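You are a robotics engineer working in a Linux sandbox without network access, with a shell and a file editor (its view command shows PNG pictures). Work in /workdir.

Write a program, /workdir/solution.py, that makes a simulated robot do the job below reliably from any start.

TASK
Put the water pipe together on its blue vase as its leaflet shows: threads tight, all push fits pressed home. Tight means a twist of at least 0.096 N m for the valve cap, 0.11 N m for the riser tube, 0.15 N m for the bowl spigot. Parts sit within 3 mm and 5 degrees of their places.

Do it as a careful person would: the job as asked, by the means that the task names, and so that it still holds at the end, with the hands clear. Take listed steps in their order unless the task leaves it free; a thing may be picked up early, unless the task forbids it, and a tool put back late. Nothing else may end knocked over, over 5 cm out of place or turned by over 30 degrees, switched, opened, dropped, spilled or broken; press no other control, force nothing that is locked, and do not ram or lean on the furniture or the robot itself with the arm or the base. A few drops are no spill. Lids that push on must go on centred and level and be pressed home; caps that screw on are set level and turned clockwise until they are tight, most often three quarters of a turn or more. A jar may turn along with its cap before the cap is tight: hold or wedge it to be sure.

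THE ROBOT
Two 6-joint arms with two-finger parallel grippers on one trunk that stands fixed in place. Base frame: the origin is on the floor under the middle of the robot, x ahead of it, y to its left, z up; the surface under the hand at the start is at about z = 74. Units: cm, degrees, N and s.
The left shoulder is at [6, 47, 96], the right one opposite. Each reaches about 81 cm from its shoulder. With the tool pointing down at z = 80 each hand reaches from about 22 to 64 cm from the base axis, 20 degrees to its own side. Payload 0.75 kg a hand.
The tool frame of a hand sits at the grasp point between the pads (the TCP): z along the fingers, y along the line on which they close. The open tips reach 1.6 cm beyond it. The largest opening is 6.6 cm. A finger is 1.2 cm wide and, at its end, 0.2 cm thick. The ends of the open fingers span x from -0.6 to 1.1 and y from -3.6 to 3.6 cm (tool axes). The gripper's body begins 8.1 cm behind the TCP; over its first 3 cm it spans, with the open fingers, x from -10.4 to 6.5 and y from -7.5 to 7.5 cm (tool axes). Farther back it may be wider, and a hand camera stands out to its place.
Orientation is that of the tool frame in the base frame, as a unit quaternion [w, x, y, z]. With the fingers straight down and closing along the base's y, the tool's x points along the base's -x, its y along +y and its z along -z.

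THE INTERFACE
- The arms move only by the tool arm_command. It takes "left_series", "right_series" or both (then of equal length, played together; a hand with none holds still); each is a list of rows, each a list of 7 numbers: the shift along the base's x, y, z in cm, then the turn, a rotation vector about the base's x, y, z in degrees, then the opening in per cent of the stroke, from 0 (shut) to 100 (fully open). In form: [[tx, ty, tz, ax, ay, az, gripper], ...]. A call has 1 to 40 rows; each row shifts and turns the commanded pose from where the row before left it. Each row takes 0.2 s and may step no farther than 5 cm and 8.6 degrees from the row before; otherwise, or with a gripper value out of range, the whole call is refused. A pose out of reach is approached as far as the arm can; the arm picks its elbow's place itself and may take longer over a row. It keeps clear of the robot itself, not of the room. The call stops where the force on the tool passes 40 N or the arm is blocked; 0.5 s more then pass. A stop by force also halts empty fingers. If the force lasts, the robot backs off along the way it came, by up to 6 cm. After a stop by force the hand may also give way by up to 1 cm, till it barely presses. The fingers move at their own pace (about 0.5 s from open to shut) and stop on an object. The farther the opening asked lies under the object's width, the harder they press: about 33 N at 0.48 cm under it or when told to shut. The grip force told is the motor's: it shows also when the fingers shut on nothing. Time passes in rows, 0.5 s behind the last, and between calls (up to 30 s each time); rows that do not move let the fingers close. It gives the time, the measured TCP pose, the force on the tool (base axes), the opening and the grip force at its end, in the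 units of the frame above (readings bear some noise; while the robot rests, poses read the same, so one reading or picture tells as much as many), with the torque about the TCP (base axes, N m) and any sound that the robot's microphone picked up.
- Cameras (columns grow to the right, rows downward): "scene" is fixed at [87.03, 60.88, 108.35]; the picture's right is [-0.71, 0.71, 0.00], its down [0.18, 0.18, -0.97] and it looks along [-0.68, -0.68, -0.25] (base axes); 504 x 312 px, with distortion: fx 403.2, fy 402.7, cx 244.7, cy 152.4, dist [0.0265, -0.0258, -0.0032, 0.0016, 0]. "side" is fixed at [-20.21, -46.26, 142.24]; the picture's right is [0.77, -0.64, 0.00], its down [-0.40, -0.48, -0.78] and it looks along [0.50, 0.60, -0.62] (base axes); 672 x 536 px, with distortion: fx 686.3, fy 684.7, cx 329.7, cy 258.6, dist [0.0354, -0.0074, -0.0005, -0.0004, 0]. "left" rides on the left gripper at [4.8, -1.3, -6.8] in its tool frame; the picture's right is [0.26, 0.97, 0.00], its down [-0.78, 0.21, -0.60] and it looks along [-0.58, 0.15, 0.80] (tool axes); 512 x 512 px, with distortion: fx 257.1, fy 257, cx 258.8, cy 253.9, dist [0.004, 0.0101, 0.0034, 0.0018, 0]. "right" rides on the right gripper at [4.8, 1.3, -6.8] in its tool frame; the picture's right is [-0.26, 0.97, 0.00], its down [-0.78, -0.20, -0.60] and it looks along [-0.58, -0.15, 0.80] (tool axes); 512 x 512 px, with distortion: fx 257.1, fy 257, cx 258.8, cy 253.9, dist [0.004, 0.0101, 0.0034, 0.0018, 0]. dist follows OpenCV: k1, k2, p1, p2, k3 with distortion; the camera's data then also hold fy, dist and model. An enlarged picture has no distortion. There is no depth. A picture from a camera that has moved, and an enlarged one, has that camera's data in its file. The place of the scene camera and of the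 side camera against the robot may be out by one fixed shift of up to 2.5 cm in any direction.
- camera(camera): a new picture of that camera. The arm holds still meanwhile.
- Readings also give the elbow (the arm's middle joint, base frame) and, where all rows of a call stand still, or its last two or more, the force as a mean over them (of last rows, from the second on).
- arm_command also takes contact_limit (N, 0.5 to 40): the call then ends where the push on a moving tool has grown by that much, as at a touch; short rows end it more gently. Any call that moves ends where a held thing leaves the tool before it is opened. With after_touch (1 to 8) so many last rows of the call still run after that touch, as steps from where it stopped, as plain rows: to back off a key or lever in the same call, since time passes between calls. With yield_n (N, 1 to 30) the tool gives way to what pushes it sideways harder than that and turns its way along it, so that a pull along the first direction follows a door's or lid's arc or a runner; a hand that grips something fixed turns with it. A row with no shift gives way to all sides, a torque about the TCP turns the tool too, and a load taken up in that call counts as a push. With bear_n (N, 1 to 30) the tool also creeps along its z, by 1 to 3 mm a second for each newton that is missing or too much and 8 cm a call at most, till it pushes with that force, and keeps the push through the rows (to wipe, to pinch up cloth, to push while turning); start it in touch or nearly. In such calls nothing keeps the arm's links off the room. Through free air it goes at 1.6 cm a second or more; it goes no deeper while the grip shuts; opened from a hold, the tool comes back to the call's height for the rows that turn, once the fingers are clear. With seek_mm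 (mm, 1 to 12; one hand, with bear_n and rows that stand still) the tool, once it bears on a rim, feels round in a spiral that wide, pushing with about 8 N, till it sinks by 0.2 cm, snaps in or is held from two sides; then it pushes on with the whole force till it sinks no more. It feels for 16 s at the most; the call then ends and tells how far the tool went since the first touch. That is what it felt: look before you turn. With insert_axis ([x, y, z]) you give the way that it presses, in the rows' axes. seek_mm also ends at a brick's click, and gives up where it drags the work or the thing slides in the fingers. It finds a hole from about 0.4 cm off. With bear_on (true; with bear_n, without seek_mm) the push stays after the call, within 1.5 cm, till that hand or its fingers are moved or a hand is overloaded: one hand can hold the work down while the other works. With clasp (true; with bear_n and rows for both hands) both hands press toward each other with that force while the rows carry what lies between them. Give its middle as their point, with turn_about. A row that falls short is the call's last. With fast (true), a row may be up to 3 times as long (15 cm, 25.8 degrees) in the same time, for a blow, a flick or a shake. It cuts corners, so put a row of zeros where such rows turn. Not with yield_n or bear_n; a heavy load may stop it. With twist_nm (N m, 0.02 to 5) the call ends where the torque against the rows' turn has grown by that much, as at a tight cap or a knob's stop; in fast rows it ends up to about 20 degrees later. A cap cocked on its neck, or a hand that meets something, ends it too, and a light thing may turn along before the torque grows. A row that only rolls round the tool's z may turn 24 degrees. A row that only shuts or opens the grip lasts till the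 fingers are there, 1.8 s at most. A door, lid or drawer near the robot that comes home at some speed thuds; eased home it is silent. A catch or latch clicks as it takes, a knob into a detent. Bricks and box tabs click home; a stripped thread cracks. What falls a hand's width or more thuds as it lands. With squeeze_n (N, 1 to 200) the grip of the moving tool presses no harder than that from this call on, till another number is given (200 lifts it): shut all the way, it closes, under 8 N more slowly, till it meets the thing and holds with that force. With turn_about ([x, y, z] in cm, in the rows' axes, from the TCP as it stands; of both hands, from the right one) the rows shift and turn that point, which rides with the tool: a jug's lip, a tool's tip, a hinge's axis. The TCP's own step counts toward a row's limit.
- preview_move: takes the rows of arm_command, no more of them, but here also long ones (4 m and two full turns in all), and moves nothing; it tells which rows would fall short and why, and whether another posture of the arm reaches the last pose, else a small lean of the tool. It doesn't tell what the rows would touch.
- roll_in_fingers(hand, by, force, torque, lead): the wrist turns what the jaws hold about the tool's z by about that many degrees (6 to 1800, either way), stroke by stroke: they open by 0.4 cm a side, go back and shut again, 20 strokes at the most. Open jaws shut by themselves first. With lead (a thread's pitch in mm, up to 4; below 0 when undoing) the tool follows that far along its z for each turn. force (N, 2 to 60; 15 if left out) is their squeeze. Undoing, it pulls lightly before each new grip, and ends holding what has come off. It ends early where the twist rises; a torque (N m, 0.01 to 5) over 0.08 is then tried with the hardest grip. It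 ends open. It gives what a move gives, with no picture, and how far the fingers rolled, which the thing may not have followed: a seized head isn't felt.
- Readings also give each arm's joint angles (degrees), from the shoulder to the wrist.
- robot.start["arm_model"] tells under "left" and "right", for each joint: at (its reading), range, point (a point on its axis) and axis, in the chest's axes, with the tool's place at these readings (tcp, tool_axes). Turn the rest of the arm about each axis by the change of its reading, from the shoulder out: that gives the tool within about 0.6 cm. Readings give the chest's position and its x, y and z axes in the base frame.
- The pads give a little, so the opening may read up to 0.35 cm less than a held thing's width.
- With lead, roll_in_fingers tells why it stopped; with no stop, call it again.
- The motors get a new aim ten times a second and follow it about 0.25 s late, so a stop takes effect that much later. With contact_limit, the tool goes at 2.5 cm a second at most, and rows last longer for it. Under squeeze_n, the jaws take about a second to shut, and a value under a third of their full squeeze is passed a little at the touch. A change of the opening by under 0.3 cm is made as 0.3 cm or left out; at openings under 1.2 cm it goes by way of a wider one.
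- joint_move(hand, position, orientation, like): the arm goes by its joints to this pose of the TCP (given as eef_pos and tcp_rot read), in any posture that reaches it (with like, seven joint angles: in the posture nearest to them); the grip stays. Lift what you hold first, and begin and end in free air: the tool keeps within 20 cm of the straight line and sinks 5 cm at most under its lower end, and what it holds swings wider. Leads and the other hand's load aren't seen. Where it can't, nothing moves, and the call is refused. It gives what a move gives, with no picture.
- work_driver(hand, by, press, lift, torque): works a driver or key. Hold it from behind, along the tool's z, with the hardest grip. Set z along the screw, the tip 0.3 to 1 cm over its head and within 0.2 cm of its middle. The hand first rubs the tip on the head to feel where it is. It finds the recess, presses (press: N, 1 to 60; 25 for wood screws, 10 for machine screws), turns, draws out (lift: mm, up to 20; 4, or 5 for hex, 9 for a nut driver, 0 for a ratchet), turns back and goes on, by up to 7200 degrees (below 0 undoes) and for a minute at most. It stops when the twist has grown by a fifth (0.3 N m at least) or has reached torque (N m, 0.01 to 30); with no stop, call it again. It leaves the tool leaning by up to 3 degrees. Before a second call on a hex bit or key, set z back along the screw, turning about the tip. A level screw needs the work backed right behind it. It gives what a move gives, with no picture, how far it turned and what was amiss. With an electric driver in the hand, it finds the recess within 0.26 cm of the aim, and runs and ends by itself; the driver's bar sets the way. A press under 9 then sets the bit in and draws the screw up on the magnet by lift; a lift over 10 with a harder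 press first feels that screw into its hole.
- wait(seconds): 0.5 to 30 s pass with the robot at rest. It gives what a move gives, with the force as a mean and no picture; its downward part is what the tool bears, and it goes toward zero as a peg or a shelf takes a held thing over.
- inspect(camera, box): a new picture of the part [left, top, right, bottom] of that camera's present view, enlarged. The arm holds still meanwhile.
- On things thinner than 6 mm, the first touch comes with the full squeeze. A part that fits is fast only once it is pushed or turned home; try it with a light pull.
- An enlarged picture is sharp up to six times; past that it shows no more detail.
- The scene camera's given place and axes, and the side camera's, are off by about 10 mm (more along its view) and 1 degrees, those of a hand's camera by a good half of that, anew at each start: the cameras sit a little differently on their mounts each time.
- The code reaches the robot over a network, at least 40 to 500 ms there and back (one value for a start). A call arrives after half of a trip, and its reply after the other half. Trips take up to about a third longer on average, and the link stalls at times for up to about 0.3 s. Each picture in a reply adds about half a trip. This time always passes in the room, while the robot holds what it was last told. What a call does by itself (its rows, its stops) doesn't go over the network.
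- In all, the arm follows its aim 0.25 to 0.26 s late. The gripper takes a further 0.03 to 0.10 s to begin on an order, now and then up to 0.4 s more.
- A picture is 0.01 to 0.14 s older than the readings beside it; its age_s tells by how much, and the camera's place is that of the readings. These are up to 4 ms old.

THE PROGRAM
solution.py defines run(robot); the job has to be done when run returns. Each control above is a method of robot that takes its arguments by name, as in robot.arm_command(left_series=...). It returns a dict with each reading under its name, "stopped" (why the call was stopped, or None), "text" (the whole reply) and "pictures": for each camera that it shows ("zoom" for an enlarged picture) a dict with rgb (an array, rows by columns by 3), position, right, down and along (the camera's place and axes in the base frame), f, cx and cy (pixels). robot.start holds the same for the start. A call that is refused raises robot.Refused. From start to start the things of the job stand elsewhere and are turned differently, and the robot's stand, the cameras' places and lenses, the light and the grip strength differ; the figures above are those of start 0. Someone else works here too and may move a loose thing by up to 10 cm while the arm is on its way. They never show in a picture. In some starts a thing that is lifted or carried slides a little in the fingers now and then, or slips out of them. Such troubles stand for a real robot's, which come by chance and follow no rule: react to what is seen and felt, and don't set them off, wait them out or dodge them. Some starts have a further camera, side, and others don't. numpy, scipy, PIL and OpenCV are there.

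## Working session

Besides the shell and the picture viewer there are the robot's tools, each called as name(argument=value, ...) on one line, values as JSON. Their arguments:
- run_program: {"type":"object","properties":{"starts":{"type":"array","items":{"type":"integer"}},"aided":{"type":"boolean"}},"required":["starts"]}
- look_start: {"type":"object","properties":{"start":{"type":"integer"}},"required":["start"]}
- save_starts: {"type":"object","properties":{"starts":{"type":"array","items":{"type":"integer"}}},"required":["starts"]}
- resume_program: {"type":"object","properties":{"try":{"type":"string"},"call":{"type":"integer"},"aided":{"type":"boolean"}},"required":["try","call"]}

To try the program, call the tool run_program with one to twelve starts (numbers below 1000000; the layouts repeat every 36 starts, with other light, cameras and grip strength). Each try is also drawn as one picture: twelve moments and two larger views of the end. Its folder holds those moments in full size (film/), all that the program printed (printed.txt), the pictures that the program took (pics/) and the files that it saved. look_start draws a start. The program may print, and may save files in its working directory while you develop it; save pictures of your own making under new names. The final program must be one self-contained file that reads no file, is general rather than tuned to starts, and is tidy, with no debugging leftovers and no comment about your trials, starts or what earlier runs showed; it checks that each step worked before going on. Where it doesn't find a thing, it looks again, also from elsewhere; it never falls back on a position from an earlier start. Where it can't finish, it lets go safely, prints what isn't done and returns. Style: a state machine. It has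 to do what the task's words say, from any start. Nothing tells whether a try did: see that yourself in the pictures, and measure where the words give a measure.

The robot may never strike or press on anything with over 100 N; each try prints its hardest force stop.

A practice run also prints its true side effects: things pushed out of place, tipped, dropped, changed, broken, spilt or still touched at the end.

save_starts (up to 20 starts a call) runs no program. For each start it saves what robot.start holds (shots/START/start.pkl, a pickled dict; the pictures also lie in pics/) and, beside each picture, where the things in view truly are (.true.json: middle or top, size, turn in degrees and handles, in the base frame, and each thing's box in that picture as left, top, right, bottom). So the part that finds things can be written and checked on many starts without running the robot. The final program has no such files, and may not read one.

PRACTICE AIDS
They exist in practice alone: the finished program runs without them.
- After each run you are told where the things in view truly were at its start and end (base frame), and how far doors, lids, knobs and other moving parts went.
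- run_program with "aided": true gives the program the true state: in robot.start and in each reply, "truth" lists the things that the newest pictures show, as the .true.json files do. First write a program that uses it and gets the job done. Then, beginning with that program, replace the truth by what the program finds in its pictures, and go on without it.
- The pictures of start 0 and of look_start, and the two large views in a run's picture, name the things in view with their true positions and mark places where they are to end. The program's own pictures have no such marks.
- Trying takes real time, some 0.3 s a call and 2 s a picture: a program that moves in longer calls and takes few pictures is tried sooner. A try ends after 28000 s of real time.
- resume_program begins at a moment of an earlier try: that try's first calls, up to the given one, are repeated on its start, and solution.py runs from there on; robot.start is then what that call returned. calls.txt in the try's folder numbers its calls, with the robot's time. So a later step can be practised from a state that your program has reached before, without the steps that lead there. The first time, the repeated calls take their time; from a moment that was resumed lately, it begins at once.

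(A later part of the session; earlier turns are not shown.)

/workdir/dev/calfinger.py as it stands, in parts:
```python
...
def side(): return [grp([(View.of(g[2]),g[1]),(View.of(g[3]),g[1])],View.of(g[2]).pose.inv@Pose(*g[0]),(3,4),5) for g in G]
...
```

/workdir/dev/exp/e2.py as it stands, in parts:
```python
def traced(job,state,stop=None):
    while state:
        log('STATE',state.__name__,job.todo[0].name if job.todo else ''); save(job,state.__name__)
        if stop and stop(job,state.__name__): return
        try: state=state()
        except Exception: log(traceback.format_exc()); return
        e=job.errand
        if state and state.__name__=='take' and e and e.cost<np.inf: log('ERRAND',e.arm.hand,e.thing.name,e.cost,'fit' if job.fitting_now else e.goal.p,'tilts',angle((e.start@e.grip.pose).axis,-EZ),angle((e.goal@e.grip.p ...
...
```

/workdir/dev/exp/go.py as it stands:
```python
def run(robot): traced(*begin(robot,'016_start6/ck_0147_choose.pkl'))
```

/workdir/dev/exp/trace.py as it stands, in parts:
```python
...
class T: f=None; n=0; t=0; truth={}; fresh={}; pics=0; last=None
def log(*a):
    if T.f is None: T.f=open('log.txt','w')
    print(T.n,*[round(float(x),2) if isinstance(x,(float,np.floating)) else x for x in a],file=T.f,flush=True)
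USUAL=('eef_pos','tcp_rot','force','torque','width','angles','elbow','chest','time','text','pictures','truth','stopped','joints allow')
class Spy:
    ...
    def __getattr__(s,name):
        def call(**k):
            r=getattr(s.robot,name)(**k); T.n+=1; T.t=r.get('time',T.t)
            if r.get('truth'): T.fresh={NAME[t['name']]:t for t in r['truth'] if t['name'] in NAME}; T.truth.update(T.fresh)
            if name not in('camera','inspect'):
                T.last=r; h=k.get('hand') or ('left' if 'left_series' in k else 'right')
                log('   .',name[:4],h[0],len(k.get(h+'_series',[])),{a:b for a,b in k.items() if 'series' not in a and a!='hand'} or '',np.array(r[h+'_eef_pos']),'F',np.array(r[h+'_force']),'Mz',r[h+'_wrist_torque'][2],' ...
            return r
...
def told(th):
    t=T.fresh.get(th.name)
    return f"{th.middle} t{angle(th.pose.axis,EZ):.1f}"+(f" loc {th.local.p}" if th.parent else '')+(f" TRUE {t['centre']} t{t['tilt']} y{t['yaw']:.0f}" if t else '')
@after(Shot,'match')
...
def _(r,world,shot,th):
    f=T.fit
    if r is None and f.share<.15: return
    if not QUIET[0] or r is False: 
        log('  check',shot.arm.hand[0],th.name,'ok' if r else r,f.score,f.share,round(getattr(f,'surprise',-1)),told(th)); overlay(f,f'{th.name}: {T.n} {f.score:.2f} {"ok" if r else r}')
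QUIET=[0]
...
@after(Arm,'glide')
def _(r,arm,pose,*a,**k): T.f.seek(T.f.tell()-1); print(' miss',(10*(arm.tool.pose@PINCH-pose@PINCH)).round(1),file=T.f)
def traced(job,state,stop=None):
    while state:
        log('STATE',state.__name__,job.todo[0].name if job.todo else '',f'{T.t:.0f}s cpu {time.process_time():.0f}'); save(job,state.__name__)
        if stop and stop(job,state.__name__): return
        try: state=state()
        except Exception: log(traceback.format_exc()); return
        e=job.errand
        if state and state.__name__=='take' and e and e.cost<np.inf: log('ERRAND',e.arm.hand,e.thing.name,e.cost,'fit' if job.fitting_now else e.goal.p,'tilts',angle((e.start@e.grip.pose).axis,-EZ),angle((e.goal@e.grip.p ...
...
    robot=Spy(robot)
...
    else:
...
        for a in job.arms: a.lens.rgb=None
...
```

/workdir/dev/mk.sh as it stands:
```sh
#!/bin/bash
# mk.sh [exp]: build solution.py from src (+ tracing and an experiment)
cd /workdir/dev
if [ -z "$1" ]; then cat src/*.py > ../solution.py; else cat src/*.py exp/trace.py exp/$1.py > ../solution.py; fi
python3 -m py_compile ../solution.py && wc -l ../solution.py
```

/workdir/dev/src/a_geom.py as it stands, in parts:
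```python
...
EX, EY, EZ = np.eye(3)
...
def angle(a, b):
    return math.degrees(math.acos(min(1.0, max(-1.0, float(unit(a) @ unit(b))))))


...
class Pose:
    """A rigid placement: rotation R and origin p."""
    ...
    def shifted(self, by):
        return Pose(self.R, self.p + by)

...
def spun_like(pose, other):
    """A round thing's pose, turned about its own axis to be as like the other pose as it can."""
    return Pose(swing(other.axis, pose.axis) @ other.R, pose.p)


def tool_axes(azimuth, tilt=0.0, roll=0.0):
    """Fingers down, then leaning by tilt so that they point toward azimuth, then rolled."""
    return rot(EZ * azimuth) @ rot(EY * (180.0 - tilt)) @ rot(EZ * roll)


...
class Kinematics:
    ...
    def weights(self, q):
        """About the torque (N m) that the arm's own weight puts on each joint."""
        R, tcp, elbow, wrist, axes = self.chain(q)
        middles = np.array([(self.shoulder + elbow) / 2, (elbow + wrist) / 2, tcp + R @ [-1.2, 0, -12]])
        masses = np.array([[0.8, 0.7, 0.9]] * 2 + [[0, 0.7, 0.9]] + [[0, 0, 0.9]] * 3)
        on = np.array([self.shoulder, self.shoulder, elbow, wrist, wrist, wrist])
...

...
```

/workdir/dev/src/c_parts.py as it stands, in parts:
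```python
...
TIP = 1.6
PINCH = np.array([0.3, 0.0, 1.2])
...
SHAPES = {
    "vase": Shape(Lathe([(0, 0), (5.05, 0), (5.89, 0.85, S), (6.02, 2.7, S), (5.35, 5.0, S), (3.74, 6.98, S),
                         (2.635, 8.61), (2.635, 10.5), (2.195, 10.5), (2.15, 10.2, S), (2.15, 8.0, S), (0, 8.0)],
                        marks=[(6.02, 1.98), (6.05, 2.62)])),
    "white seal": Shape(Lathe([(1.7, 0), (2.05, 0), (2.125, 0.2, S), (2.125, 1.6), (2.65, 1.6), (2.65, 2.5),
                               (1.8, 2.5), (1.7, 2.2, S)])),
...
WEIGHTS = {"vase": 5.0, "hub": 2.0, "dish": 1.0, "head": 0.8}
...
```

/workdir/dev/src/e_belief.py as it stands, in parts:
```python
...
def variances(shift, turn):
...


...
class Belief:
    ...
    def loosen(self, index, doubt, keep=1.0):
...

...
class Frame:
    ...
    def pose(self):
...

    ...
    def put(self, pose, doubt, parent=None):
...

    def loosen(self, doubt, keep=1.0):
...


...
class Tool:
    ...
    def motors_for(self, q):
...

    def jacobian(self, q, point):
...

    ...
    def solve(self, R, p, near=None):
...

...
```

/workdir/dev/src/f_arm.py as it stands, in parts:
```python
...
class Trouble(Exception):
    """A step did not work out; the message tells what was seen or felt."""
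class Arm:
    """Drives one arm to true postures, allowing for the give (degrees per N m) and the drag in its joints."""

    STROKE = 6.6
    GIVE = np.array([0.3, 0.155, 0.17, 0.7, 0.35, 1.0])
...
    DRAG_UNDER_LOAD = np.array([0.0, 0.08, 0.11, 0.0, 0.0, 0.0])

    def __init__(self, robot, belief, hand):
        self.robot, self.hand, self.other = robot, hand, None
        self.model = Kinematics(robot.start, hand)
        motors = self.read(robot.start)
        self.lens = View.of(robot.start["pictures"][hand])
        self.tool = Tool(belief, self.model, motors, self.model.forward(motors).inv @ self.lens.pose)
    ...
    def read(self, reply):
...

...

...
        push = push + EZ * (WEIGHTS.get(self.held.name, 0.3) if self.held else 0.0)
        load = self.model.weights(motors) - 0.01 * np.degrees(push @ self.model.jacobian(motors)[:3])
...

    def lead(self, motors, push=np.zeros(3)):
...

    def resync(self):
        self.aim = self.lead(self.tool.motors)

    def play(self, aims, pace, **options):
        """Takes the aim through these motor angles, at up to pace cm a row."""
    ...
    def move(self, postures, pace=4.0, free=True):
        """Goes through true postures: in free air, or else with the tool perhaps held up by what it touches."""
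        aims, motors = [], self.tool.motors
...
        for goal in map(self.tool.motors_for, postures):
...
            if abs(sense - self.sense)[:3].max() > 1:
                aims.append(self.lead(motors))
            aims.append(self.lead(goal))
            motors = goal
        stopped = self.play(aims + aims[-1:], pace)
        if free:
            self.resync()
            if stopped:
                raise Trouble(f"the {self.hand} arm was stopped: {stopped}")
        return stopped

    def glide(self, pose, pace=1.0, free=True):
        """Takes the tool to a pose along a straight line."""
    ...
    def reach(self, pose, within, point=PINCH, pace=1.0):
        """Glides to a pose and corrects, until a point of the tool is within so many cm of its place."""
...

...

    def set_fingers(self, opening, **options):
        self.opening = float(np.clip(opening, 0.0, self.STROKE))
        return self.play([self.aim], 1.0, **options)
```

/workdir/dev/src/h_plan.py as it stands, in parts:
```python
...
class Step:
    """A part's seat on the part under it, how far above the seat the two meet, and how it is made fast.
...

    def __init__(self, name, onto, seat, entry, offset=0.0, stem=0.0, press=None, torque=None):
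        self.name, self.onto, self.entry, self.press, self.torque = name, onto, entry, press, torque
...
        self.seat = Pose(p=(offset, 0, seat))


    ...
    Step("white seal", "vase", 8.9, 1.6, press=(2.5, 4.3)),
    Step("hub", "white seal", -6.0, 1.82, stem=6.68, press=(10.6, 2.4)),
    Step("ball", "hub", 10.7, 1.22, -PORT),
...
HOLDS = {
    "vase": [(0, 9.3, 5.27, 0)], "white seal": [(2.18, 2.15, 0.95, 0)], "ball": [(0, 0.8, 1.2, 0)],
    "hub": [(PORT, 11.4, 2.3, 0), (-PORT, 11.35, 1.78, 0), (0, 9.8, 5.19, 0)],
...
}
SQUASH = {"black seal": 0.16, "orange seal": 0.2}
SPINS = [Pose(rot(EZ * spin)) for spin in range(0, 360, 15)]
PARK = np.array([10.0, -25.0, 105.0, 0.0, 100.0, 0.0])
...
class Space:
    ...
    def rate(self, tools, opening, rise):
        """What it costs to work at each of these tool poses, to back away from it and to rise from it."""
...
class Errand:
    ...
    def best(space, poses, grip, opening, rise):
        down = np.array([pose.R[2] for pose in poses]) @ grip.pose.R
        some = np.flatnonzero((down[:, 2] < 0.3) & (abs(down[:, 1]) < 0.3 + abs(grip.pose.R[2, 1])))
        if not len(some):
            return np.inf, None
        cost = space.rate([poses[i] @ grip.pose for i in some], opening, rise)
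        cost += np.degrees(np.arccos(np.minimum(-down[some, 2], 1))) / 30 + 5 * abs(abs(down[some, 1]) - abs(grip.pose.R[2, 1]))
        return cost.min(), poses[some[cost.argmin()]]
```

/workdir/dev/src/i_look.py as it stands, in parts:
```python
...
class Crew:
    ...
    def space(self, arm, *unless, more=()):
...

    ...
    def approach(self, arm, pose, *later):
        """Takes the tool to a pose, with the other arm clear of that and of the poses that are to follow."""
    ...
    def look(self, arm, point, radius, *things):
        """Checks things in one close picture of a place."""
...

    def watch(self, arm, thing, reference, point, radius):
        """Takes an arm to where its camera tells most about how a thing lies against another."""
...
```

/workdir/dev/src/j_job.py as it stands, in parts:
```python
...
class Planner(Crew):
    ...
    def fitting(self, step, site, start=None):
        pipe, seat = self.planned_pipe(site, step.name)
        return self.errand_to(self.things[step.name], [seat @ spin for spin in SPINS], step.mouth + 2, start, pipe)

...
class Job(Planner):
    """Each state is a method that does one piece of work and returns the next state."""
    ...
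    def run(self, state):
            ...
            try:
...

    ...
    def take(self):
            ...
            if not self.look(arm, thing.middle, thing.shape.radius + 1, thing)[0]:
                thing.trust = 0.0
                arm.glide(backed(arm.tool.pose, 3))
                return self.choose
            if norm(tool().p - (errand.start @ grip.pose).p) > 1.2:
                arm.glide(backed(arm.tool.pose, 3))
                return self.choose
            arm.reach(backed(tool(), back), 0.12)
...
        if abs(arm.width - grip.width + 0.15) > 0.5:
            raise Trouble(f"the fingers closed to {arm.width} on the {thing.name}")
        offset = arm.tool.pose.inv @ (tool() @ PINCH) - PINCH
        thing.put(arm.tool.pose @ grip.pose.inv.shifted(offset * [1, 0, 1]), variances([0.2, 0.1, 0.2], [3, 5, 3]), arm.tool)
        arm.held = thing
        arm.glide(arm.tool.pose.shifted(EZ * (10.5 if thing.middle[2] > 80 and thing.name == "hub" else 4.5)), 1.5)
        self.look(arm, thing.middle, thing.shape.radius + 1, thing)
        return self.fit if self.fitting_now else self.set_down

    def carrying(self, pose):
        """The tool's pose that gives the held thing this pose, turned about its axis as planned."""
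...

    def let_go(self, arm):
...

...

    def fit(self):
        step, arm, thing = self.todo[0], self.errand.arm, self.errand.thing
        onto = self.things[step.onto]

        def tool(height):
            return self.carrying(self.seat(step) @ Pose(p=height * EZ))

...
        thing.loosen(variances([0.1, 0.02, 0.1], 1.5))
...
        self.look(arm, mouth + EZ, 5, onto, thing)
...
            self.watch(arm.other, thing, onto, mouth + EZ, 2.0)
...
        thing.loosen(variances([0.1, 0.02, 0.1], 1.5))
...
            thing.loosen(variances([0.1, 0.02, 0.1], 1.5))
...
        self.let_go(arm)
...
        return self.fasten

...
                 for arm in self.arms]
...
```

```bash
cd /workdir/dev
python3 - <<'E'
p='src/f_arm.py'; s=open(p).read()
s=s.replace("DRAG = np.array([0.27, 0.1, 0.1, 0.15, 0.15, 0.35])","DRAG = np.array([0.27, 0.1, 0.1, 0.1, 0.1, 0.28])")
old=s[s.index('    def lead(self'):s.index('    def resync')]
s=s.replace(old,'''    def lag(self, motors, push=np.zeros(3)):
        """The aim that holds the motors at these angles while the tool pushes (N), and the drag to either side."""
        push = push + EZ * (WEIGHTS.get(self.held.name, 0.3) if self.held else 0.0)
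        load = self.model.weights(motors) - 0.01 * np.degrees(push @ self.model.jacobian(motors)[:3])
        return motors - self.GIVE * load, self.DRAG + self.DRAG_UNDER_LOAD * abs(load)

    def lead(self, motors, push=np.zeros(3)):
        middle, drag = self.lag(motors, push)
        return middle + self.sense * drag

''')
s=s.replace('''        aims, motors = [], self.tool.motors
        for goal in map(self.tool.motors_for, postures):
            sense, self.sense = self.sense, np.clip(self.sense + (goal - motors) / 0.06, -1, 1)
            if abs(sense - self.sense)[:3].max() > 1:
''','''        aims, motors = [], self.tool.motors
        middle, drag = self.lag(motors)
        self.sense = np.clip((self.aim - middle) / drag, -1, 1)
        for goal in map(self.tool.motors_for, postures):
            sense, most = self.sense, np.minimum(0.45 + 0.5 * abs(goal - motors), 1)
            self.sense = np.clip(sense + (goal - motors) / 0.1, np.minimum(-most, sense), np.maximum(most, sense))
            if abs(sense - self.sense)[:3].max() > 1:
''')
s=s.replace('''    def set_fingers(''','''    def lean(self, pose, force):
        """Pushes straight down with about this force (N) on what holds the tool up at a pose."""
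        here, below = (self.tool.motors_for(self.tool.solve(pose.R, pose.p - depth * EZ, self.tool.q)[0]) for depth in (0, 1))
        self.sense = np.clip(3 * (below - here), -1, 1) * min(force / 5, 1)
        return self.play([self.lead(here, -force * EZ)] * 3, 0.5)

    def set_fingers(''')
open(p,'w').write(s)

p='src/h_plan.py'; s=open(p).read()
s=s.replace('''offset=0.0, press=None, torque=None):
        self.name, self.onto, self.entry, self.press, self.torque = name, onto, entry, press, torque
''','''offset=0.0, stem=0.0, press=None, torque=None):
        self.name, self.onto, self.entry, self.press, self.torque = name, onto, entry, press, torque
        self.mouth = entry + stem
''')
s=s.replace('Step("hub", "white seal", -6.0, 8.5, press','Step("hub", "white seal", -6.0, 1.82, stem=6.68, press')
s=s.replace('"white seal": [(0, 2.25, 5.3, 0)]','"white seal": [(2.18, 2.15, 0.95, 0)]')
s=s.replace("SPINS = [","SQUASH = {\"black seal\": 0.16, \"orange seal\": 0.2}\nSPINS = [")
s=s.replace("space.rate([poses[i] @ grip.pose for i in some], opening, rise)","space.rate([poses[i] @ grip.pose for i in some], opening, rise)")
open(p,'w').write(s)

p='src/j_job.py'; s=open(p).read()
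s=s.replace("step.entry + 2, start, pipe)","step.mouth + 2, start, pipe)")
s=s.replace("        arm.set_fingers(0.0)\n","        arm.set_fingers(grip.width - SQUASH.get(thing.name, 9))\n")
s=s[:s.index('    def fit(self):')]+'''    def height(self, step):
        """How far a part is above its seat."""
        return (self.seat(step).inv @ self.things[step.name].middle)[2] - SHAPES[step.name].middle[2]

    def fit(self):
        step, arm, thing = self.todo[0], self.errand.arm, self.errand.thing
        onto = self.things[step.onto]

        def tool(height):
            return self.carrying(self.seat(step) @ Pose(p=height * EZ))

        self.approach(arm, tool(step.mouth + 2), tool(0))
        thing.loosen(variances([0.1, 0.02, 0.1], 1.5))
        mouth = self.seat(step) @ (step.mouth * EZ)
        self.look(arm, mouth + EZ, 5, onto, thing)
        for height in (1.0, 0.4):
            self.watch(arm.other, thing, onto, mouth + EZ, 2.0)
            self.look(arm.other, mouth + EZ, 4.5, onto, thing)
            arm.reach(tool(step.entry + height), height / 6, thing.local @ ((step.mouth - step.entry) * EZ))
        self.look(arm.other, mouth + EZ, 4.5, onto, thing)
        arm.reach(tool(step.entry + 0.4), 0.07, thing.local @ ((step.mouth - step.entry) * EZ))
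        arm.glide(tool(max(step.entry - 0.6, 0) if step.name != "ball" else 0.95), 0.3, free=False)
        thing.loosen(variances([0.1, 0.02, 0.1], 1.5))
        self.look(arm.other, mouth + EZ, 4.5, onto, thing)
        if self.height(step) > step.entry - 0.1:
            raise Trouble(f"the {thing.name} did not go in")
        if not step.press and step.name != "ball":
            arm.glide(tool(0.1), 0.6, free=False)
            thing.loosen(variances([0.1, 0.02, 0.1], 1.5))
            self.look(arm.other, thing.middle, 4.5, onto, thing)
        seat = self.seat(step) @ Pose(p=(self.height(step) if step.press or step.torque else 0) * EZ)
        thing.put(spun_like(seat, thing.pose), variances([0.06, 0.06, 0.2], 1.5), onto)
        self.let_go(arm)
        self.look(arm.other, thing.middle, thing.shape.radius + 1.5, onto, thing)
        return self.fasten

    def over(self, step, point, opening):
        """The arm that best works on a part from straight above, and its tool's pose in the frame of the part's seat."""
        ways = [spin @ Pose(tool_axes(0), point) for spin in SPINS]
        costs = [self.space(arm, self.things[step.name]).rate([self.seat(step) @ way.shifted(0.5 * EZ) for way in ways], opening, 4.0)
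                 for arm in self.arms]
        hand, way = np.unravel_index(np.argmin(costs), (2, len(ways)))
        if np.min(costs) == np.inf:
            raise Trouble(f"neither hand can get at the {step.name} from above")
        return self.arms[hand], ways[way]

    def fasten(self):
        step = self.todo[0]
        return self.press if step.press else self.screw if step.torque else self.confirm

    def press(self):
        step = self.todo[0]
        thing, onto, (top, opening) = self.things[step.name], self.things[step.onto], step.press
        arm, way = self.over(step, [0.33, 0, top + TIP], opening)

        def tool(height):
            return self.seat(step) @ way.shifted(height * EZ)

        arm.opening = max(opening, 3.5)
        clear = self.height(step) + thing.shape.height - top
        self.approach(arm, tool(clear + 2.5), tool(0))
        self.look(arm, thing.pose @ (top * EZ), thing.shape.radius + 1, thing)
        arm.opening = opening
        arm.reach(tool(clear + 0.5), 0.1)
        arm.glide(tool(self.height(step)), 0.4, free=False)
        for force in (8, 16, 24, 30):
            arm.lean(tool(arm.tool.pose.p[2] - tool(0).p[2]), force)
            thing.loosen(variances([0.03, 0.03, 0.5], 1.0))
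            self.look(arm.other, thing.pose @ (top * EZ), 4.5, onto, thing)
        arm.lean(arm.tool.pose, 0)
        arm.glide(tool(clear + 3))
        return self.confirm

    def screw(self):
        pass

    def confirm(self):
        step = self.todo.pop(0)
        return self.choose

    def finish(self):
        pass
'''
open(p,'w').write(s)
p='exp/trace.py'; s=open(p).read()
s=s.replace("log('      miss mm',10*(arm.tool.pose@PINCH-pose@PINCH),'dq',arm.tool.q-arm.tool.solve(pose.R,pose.p,arm.tool.q)[0],'sense',arm.sense.round(1))","T.f.seek(T.f.tell()-1); print(' miss',(10*(arm.tool.pose@PINCH-pose@PINCH)).round(1),file=T.f)")
s=s.replace("'M',np.array(r[h+'_wrist_torque']),","'Mz',r[h+'_wrist_torque'][2],")
s=s.replace('''f"at {th.middle} tilt {angle(th.pose.axis,EZ):.1f}"+(f" local {th.local.p} {th.local.axis}" if th.parent else '')+(f" TRUE {t['centre']} {t['tilt']} yaw {t['yaw']}" if t else '')''','''f"{th.middle} t{angle(th.pose.axis,EZ):.1f}"+(f" loc {th.local.p}" if th.parent else '')+(f" TRUE {t['centre']} t{t['tilt']} y{t['yaw']:.0f}" if t else '')''')
s=s.replace("'ok' if r else r,'score',f.score,'share',f.share,'sur',round(getattr(f,'surprise',-1)),","'ok' if r else r,f.score,f.share,round(getattr(f,'surprise',-1)),")
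s=s.replace("print(f'[{T.n} {T.t:.0f}s c{time.process_time():.0f}]',","print(T.n,")
s=s.replace("job.todo[0].name if job.todo else '');","job.todo[0].name if job.todo else '',f'{T.t:.0f}s cpu {time.process_time():.0f}');")
s+='''def begin(robot,ck=None,stop=None):
    robot=Spy(robot)
    if ck: job,state=load('/workdir/runs/'+ck,robot); T.n=0
    else:
        job,state=Job(robot),'survey'
        for a in job.arms: a.lens.rgb=None
    return job,getattr(job,state)
'''
open(p,'w').write(s)
E
cat > from.sh <<'E'
#!/bin/bash
# from.sh [run/ck_file]: traced job from a checkpoint (or from the start)
cd /workdir/dev
if [ -z "$1" ]; then A=None; else A="'$1'"; fi
echo "def run(robot): traced(*begin(robot,$A))" > exp/go.py; ./mk.sh go
E
chmod +x from.sh; ./from.sh 016_start6/ck_0147_choose.pkl
```

```text
2034 ../solution.py
```

resume_program(try="016_start6", call=147, aided=true)

```text
start 6: the program ran to its end; ended at 275 s after 60 calls; force stops 0; side effects: wp hub is still touched; picture: runs/019_start6/film.png
truly, at the start (base frame, cm): water pipe vase middle [40.8, -13.7, 79.2], turned -88.0 degrees; valve ball middle [38.5, 5.5, 76.8], turned -90.0 degrees; brass collar middle [57.4, -13.8, 75.3], turned 17.0 degrees; green stem bead middle [35.8, -40.1, 75.5], turned -179.0 degrees; coal dish middle [53.2, -31.2, 74.8], turned 87.0 degrees; coal lid middle [39.1, -26.6, 75.6], turned -111.0 degrees; large white seal middle [48.1, -2.7, 75.2], turned 95.0 degrees; water pipe hub middle [50.0, 9.4, 76.6], turned 72.0 degrees; valve cap middle [55.7, -4.0, 75.0], turned -15.0 degrees; small black seal middle [53.1, 19.0, 74.9], turned -11.0 degrees; hose spigot middle [24.7, -38.2, 74.9], turned -95.0 degrees; riser tube middle [22.6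, -17.3, 75.0], turned 115.0 degrees; bowl spigot middle [27.5, 15.9, 75.4], turned -9.0 degrees; orange bowl seal middle [42.4, -35.4, 75.0], turned -72.0 degrees; clay pipe head middle [26.9, -29.3, 76.6], turned -14.0 degrees; oak cap rail middle [40.5, 24.9, 75.3], turned 0.0 degrees
truly, at the end (base frame, cm): water pipe vase middle [40.7, -13.7, 79.2], turned -88.0 degrees; valve ball middle [38.5, 5.5, 76.8], turned -90.0 degrees; brass collar middle [57.4, -13.8, 75.3], turned 17.0 degrees; green stem bead middle [35.8, -40.1, 75.5], turned -179.0 degrees; coal dish middle [53.2, -31.2, 74.8], turned 87.0 degrees; coal lid middle [39.1, -26.6, 75.6], turned -111.0 degrees; large white seal middle [40.7, -13.7, 84.2], turned 29.0 degrees; water pipe hub middle [50.2, 9.9, 76.6], turned 62.0 degrees; valve cap middle [55.7, -4.0, 75.0], turned -15.0 degrees; small black seal middle [53.1, 19.0, 74.9], turned -11.0 degrees; hose spigot middle [24.7, -38.2, 74.9], turned -95.0 degrees; riser tube middle [22.6, -17.3, 75.0], turned 115.0 degrees; bowl spigot middle [27.5, 15.9, 75.4], turned -9.0 degrees; orange bowl seal middle [42.4, -35.4, 75.0], turned -72.0 degrees; clay pipe head middle [26.9, -29.3, 76.6], turned -14.0 degrees; oak cap rail middle [40.5, 24.9, 75.3], turned 0.0 degrees
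```

```bash
cd /workdir; cat > dev/lg <<'E'
#!/bin/bash
# lg run [from-pattern]: compact log
sed -n "/${2:-.}/,\$p" /workdir/runs/$1*/log.txt | sed -e 's/  */ /g' -e 's/\[ /[/g' -e 's/ \]/]/g' -e 's/, / /g' -e 's/ \. arm_//' -e 's/ check//' | cut -c1-${W:-190}
E
chmod +x dev/lg; dev/lg 019 | head -120
```

```text
0 STATE choose white seal 0s cpu 0
0 ERRAND right white seal 4.62 fit tilts 0.11 0.3
0 STATE take white seal 0s cpu 1
1 r 12 [46.15 -2.71 82.29] F [-8.3 -9.5 0.9] Mz -0.09 w 2.41 0.1 
2 r white seal ok 0.8 0.98 1 [48.1 -2.56 75.25] t0.2 TRUE [48.1 -2.7 75.2] t0 y95
3 r 6 [46.02 -3.19 79.02] F [-1.5 -2.3 1.6] Mz 0.0 w 2.41 0.0 miss [-0.9 -1.5 -1.4]
4 r 4 [46.09 -3.2 78.64] F [9.4 10.8 -2.8] Mz 0.0 w 2.41 0.0 miss [-0.6 -1.8 -5.2]
5 r 3 [46.52 -2.87 80.09] F [-6.2 -7.6 -0.1] Mz 0.08 w 2.41 0.0 miss [4.3 1.7 9.1]
6 r 4 [46.07 -3.28 78.82] F [2.8 2.3 1.1] Mz -0.03 w 2.41 0.0 miss [-0.9 -2.4 -3.4]
7 r 3 [46.29 -2.91 79.57] F [-8.4 -9.8 0.9] Mz -0.04 w 2.41 0.1 miss [1.4 1.3 4.]
8 r white seal ok 0.81 0.9 0 [48.09 -2.57 75.25] t0.2 TRUE [48.1 -2.7 75.2] t0 y95
9 r 6 [45.94 -3.19 76.64] F [1.2 1.5 1.9] Mz 0.04 w 2.41 0.1 miss [-2. -1.5 -5.1]
10 r 4 [46.2 -2.8 77.49] F [-5.7 -7.1 0.5] Mz 0.07 w 2.41 0.1 miss [0.8 2.6 3.3]
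11 r 3 [45.79 -3.22 76.48] F [10.4 11.3 -3.] Mz 0.08 w 2.41 0.1 miss [-3.4 -1.7 -6.9]
12 r 3 [46.22 -2.86 77.46] F [3.6 3.5 -3.1] Mz 0.05 w 2.41 0.0 miss [1.3 2. 2.8]
13 r 3 [45.95 -3.16 77.11] F [1.3 2.5 -2.8] Mz 0.1 w 2.41 0.0 miss [-1.6 -1. -0.7]
14 r 1 [45.96 -3.16 77.14] F [4.1 4.9 -0.7] Mz 0.09 w 0.92 32.6 
15 r 6 [46.11 -2.98 81.8] F [1. 0.4 -3.7] Mz -0.03 w 0.92 32.6 miss [1.4 1.6 1.5]
16 r white seal ok 0.79 0.68 1 [48.2 -2.62 80.01] t1.9 loc [0.32 -2.18 3.25] TRUE [48.2 -2.7 80.0] t2 y92
16 STATE fit white seal 209s cpu 2
17 r 14 [39.31 -11.79 89.58] F [-0.7 -0.4 1.6] Mz 0.08 w 0.92 33.2 
18 r vase ok 0.6 0.59 2 [40.81 -13.53 79.25] t0.3 TRUE [40.8 -13.7 79.2] t0 y-88
18 r white seal ok 0.67 0.69 0 [40.95 -13.55 87.72] t0.6 loc [0.35 -2.17 3.25] TRUE [40.9 -13.7 87.7] t0 y29
19 l 27 [38.39 -2.39 88.08] F [-3.8 4.3 2.4] Mz -0.1 w 6.61 0.0 
20 l vase ok 0.64 0.41 1 [40.82 -13.53 79.25] t0.2 TRUE [40.8 -13.7 79.2] t0 y-88
20 l white seal ok 0.75 0.75 4 [40.94 -13.57 87.57] t0.2 loc [0.32 -2.17 3.26] TRUE [40.9 -13.7 87.6] t0 y29
21 r 2 [39.26 -11.87 88.66] F [1.3 1.2 1.3] Mz 0.06 w 0.92 32.4 miss [1. -0.3 0.2]
22 l 3 [38.6 -2.35 88.26] F [0. -0.9 0.4] Mz -0.02 w 6.61 0.1 
23 l vase ok 0.6 0.35 0 [40.82 -13.54 79.25] t0.2 TRUE [40.8 -13.7 79.2] t0 y-88
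23 l white seal ok 0.8 0.75 1 [40.88 -13.61 86.74] t0.4 loc [0.31 -2.17 3.26] TRUE [40.9 -13.8 86.7] t1 y29
24 r 2 [39.22 -11.89 88.21] F [1. 0.2 2.1] Mz 0.06 w 0.92 33.1 miss [0.7 -0.6 1.7]
25 r 2 [39.21 -11.82 88.07] F [0.2 0.5 1.6] Mz 0.06 w 0.92 32.8 miss [0.6 -0. 0.2]
26 r 3 [39.15 -11.83 87.95] F [-5.4 -4.9 0.4] Mz 0.04 w 0.92 33.2 miss [-0.2 -0. -1.]
27 l vase ok 0.57 0.31 0 [40.81 -13.53 79.25] t0.2 TRUE [40.8 -13.7 79.2] t0 y-88
27 l white seal ok 0.84 0.73 1 [40.79 -13.56 86.06] t0.1 loc [0.31 -2.17 3.26] TRUE [40.8 -13.7 86.1] t0 y29
28 r 7 [39.09 -11.84 87.13] F [-0.2 0.2 0.9] Mz 0.02 w 0.92 33.0 miss [-0.3 -0. 0.9]
29 l vase ok 0.53 0.3 0 [40.81 -13.54 79.25] t0.2 TRUE [40.8 -13.7 79.2] t0 y-88
29 l white seal ok 0.81 0.58 0 [40.78 -13.55 85.24] t0.4 loc [0.29 -2.17 3.26] TRUE [40.7 -13.7 85.2] t0 y29
30 r 1 [39.08 -11.85 87.09] F [-0.4 0. 1.8] Mz 0.02 w 2.02 0.1 
31 r 7 [39.11 -11.75 91.08] F [0.3 0.4 -3.] Mz -0.06 w 2.02 0.1 miss [-0.6 0.9 -0.1]
32 l vase ok 0.42 0.29 0 [40.8 -13.54 79.25] t0.2 TRUE [40.8 -13.7 79.2] t0 y-88
32 l white seal ok 0.88 0.82 22 [40.78 -13.55 84.32] t0.3 loc [-0.01 0.01 9.07] TRUE [40.7 -13.7 84.3] t0 y29
32 STATE fasten white seal 235s cpu 4
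32 STATE press white seal 235s cpu 4
33 r 6 [41.06 -13.2 89.56] F [-2. -1.8 0.8] Mz 0.09 w 4.3 0.1 
34 r white seal ok 0.74 0.98 0 [40.79 -13.57 84.31] t0.2 loc [-0.01 -0.01 9.07] TRUE [40.7 -13.7 84.3] t0 y29
35 r 4 [41.09 -13.14 87.59] F [0.9 0.6 1.1] Mz -0.07 w 4.3 0.1 miss [0.5 -0.5 0.6]
36 r 3 [41.04 -13.09 87.01] F [0.3 1.1 2.2] Mz -0.05 w 4.3 0.2 miss [-0.1 -0.1 -0.1]
37 r 3 [41.03 -13.07 86.97] F [-1.2 -0.2 6.2] Mz -0.06 w 4.32 0.1 
38 l vase ok 0.58 0.21 1 [40.8 -13.54 79.25] t0.2 TRUE [40.8 -13.7 79.2] t0 y-88
38 l white seal ok 0.83 0.69 0 [40.78 -13.57 84.28] t0.4 loc [-0.02 -0. 9.04] TRUE [40.7 -13.7 84.3] t0 y29
39 r 4 [41.01 -13.09 86.97] F [-0.5 -1. 9.4] Mz -0.01 w 4.32 0.3 
40 l vase ok 0.58 0.21 1 [40.8 -13.55 79.25] t0.3 TRUE [40.8 -13.7 79.2] t0 y-88
40 l white seal ok 0.83 0.69 0 [40.76 -13.58 84.28] t0.4 loc [-0.03 -0.01 9.03] TRUE [40.7 -13.7 84.3] t0 y29
41 r 5 [41.05 -13.1 86.84] F [1.5 1.3 18.5] Mz -0.11 w 4.3 0.1 {'heard': 'snap'}
42 l vase ok 0.57 0.21 1 [40.8 -13.55 79.25] t0.3 TRUE [40.7 -13.7 79.2] t0 y-88
42 l white seal ok 0.83 0.7 1 [40.79 -13.57 84.19] t0.3 loc [0. 0. 8.94] TRUE [40.7 -13.7 84.2] t0 y29
43 r 4 [41.04 -13.11 86.84] F [-1. -1. 22.7] Mz -0.12 w 4.3 0.1 
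44 l vase ok 0.58 0.19 1 [40.8 -13.55 79.25] t0.3 TRUE [40.7 -13.7 79.2] t0 y-88
44 l white seal ok 0.83 0.7 0 [40.8 -13.57 84.19] t0.3 loc [0.01 0. 8.94] TRUE [40.7 -13.7 84.2] t0 y29
45 r 10 [41. -13.07 86.87] F [-0.6 -0.6 0.] Mz 0.02 w 4.3 0.1 
46 r 6 [41.09 -12.96 89.97] F [1.4 1.4 -2.8] Mz -0.07 w 4.3 0.1 miss [0.3 1.4 -0.5]
46 STATE confirm white seal 254s cpu 5
46 STATE choose hub 254s cpu 5
46 ERRAND left hub 9.23 fit tilts 18.05 104.95
46 STATE take hub 254s cpu 6
47 l 16 [54.93 11.53 83.21] F [-8.5 6.7 0.3] Mz 0.07 w 3.8 0.1 
48 l hub ok 0.61 0.82 0 [50.14 9.59 76.55] t90.1 TRUE [50.0 9.4 76.6] t90 y72
49 l 5 [55.96 11.55 80.6] F [-8.5 7.6 2.9] Mz 0.06 w 3.8 0.0 miss [1.5 0.3 2.5]
50 l 3 [56.02 11.64 80.45] F [0.1 1.4 4.5] Mz -0.09 w 3.76 0.0 miss [2.1 1.2 0.8]
51 l 2 [56.02 11.66 80.41] F [2.3 0.1 1.9] Mz 0.01 w 3.76 0.0 miss [2.2 1.5 0.5]
52 l 2 [55.99 11.68 80.36] F [9.4 -4.4 1.1] Mz -0.04 w 3.76 0.0 miss [1.7 1.7 0.]
53 l 2 [55.85 11.74 80.37] F [1.1 1.7 0.4] Mz 0.0 w 3.76 0.1 miss [0.2 2.4 0.2]
54 l hub ok 0.6 0.71 0 [50.12 9.57 76.56] t90.1 TRUE [50.0 9.4 76.6] t90 y72
55 l 4 [57.29 11.93 79.52] F [-5.5 7.4 9.5] Mz 0.1 w 3.73 0.0 miss [9.2 3.5 10.8]
56 l 4 [57.32 11.88 79.53] F [5.7 3.5 16.3] Mz 0.04 w 3.71 0.1 miss [9.4 3. 10.6]
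57 l 3 [57.21 11.87 79.51] F [-1. 9.1 21.3] Mz -0.03 w 3.67 0.1 miss [8.4 3. 10.5]
58 l 3 [57.17 11.82 79.5] F [-2.9 13.4 26.2] Mz -0.08 w 3.62 0.1 miss [7.9 2.3 10.3]
59 l 3 [57.23 11.72 79.48] F [7.4 5. 31.6] Mz 0.0 w 3.58 0.0 miss [8.8 1.3 10.4]
60 l 1 [55.82 10.24 79.04] F [-0.2 7. 31.] Mz 0.09 w 0.0 26.0 
60 Traceback (most recent call last):
 File "solution.py" line 2023 in traced
 try: state=state()
 ~~~~~^^
 File "solution.py" line 1834 in take
 raise Trouble(f"the fingers closed to {arm.width} on the {thing.name}")
<run_path>.Trouble: the fingers closed to 0.0 on the hub
```

```bash
cd /workdir; ls; wc -l dev/src/*.py dev/exp/*.py
```

```text
__pycache__
dev
pics
runs
shots
solution.py
start0
   197 dev/src/a_geom.py
   165 dev/src/b_shapes.py
   105 dev/src/c_parts.py
   253 dev/src/d_vision.py
   146 dev/src/e_belief.py
   126 dev/src/f_arm.py
   291 dev/src/g_sight.py
   245 dev/src/h_plan.py
   126 dev/src/i_look.py
   294 dev/src/j_job.py
    28 dev/exp/common.py
    12 dev/exp/e1.py
    13 dev/exp/e2.py
    11 dev/exp/e3.py
    14 dev/exp/e4.py
    21 dev/exp/fine.py
     1 dev/exp/go.py
    40 dev/exp/photos.py
    60 dev/exp/photos2.py
    16 dev/exp/survey.py
    85 dev/exp/trace.py
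    26 dev/exp/vase.py
  2275 total
```

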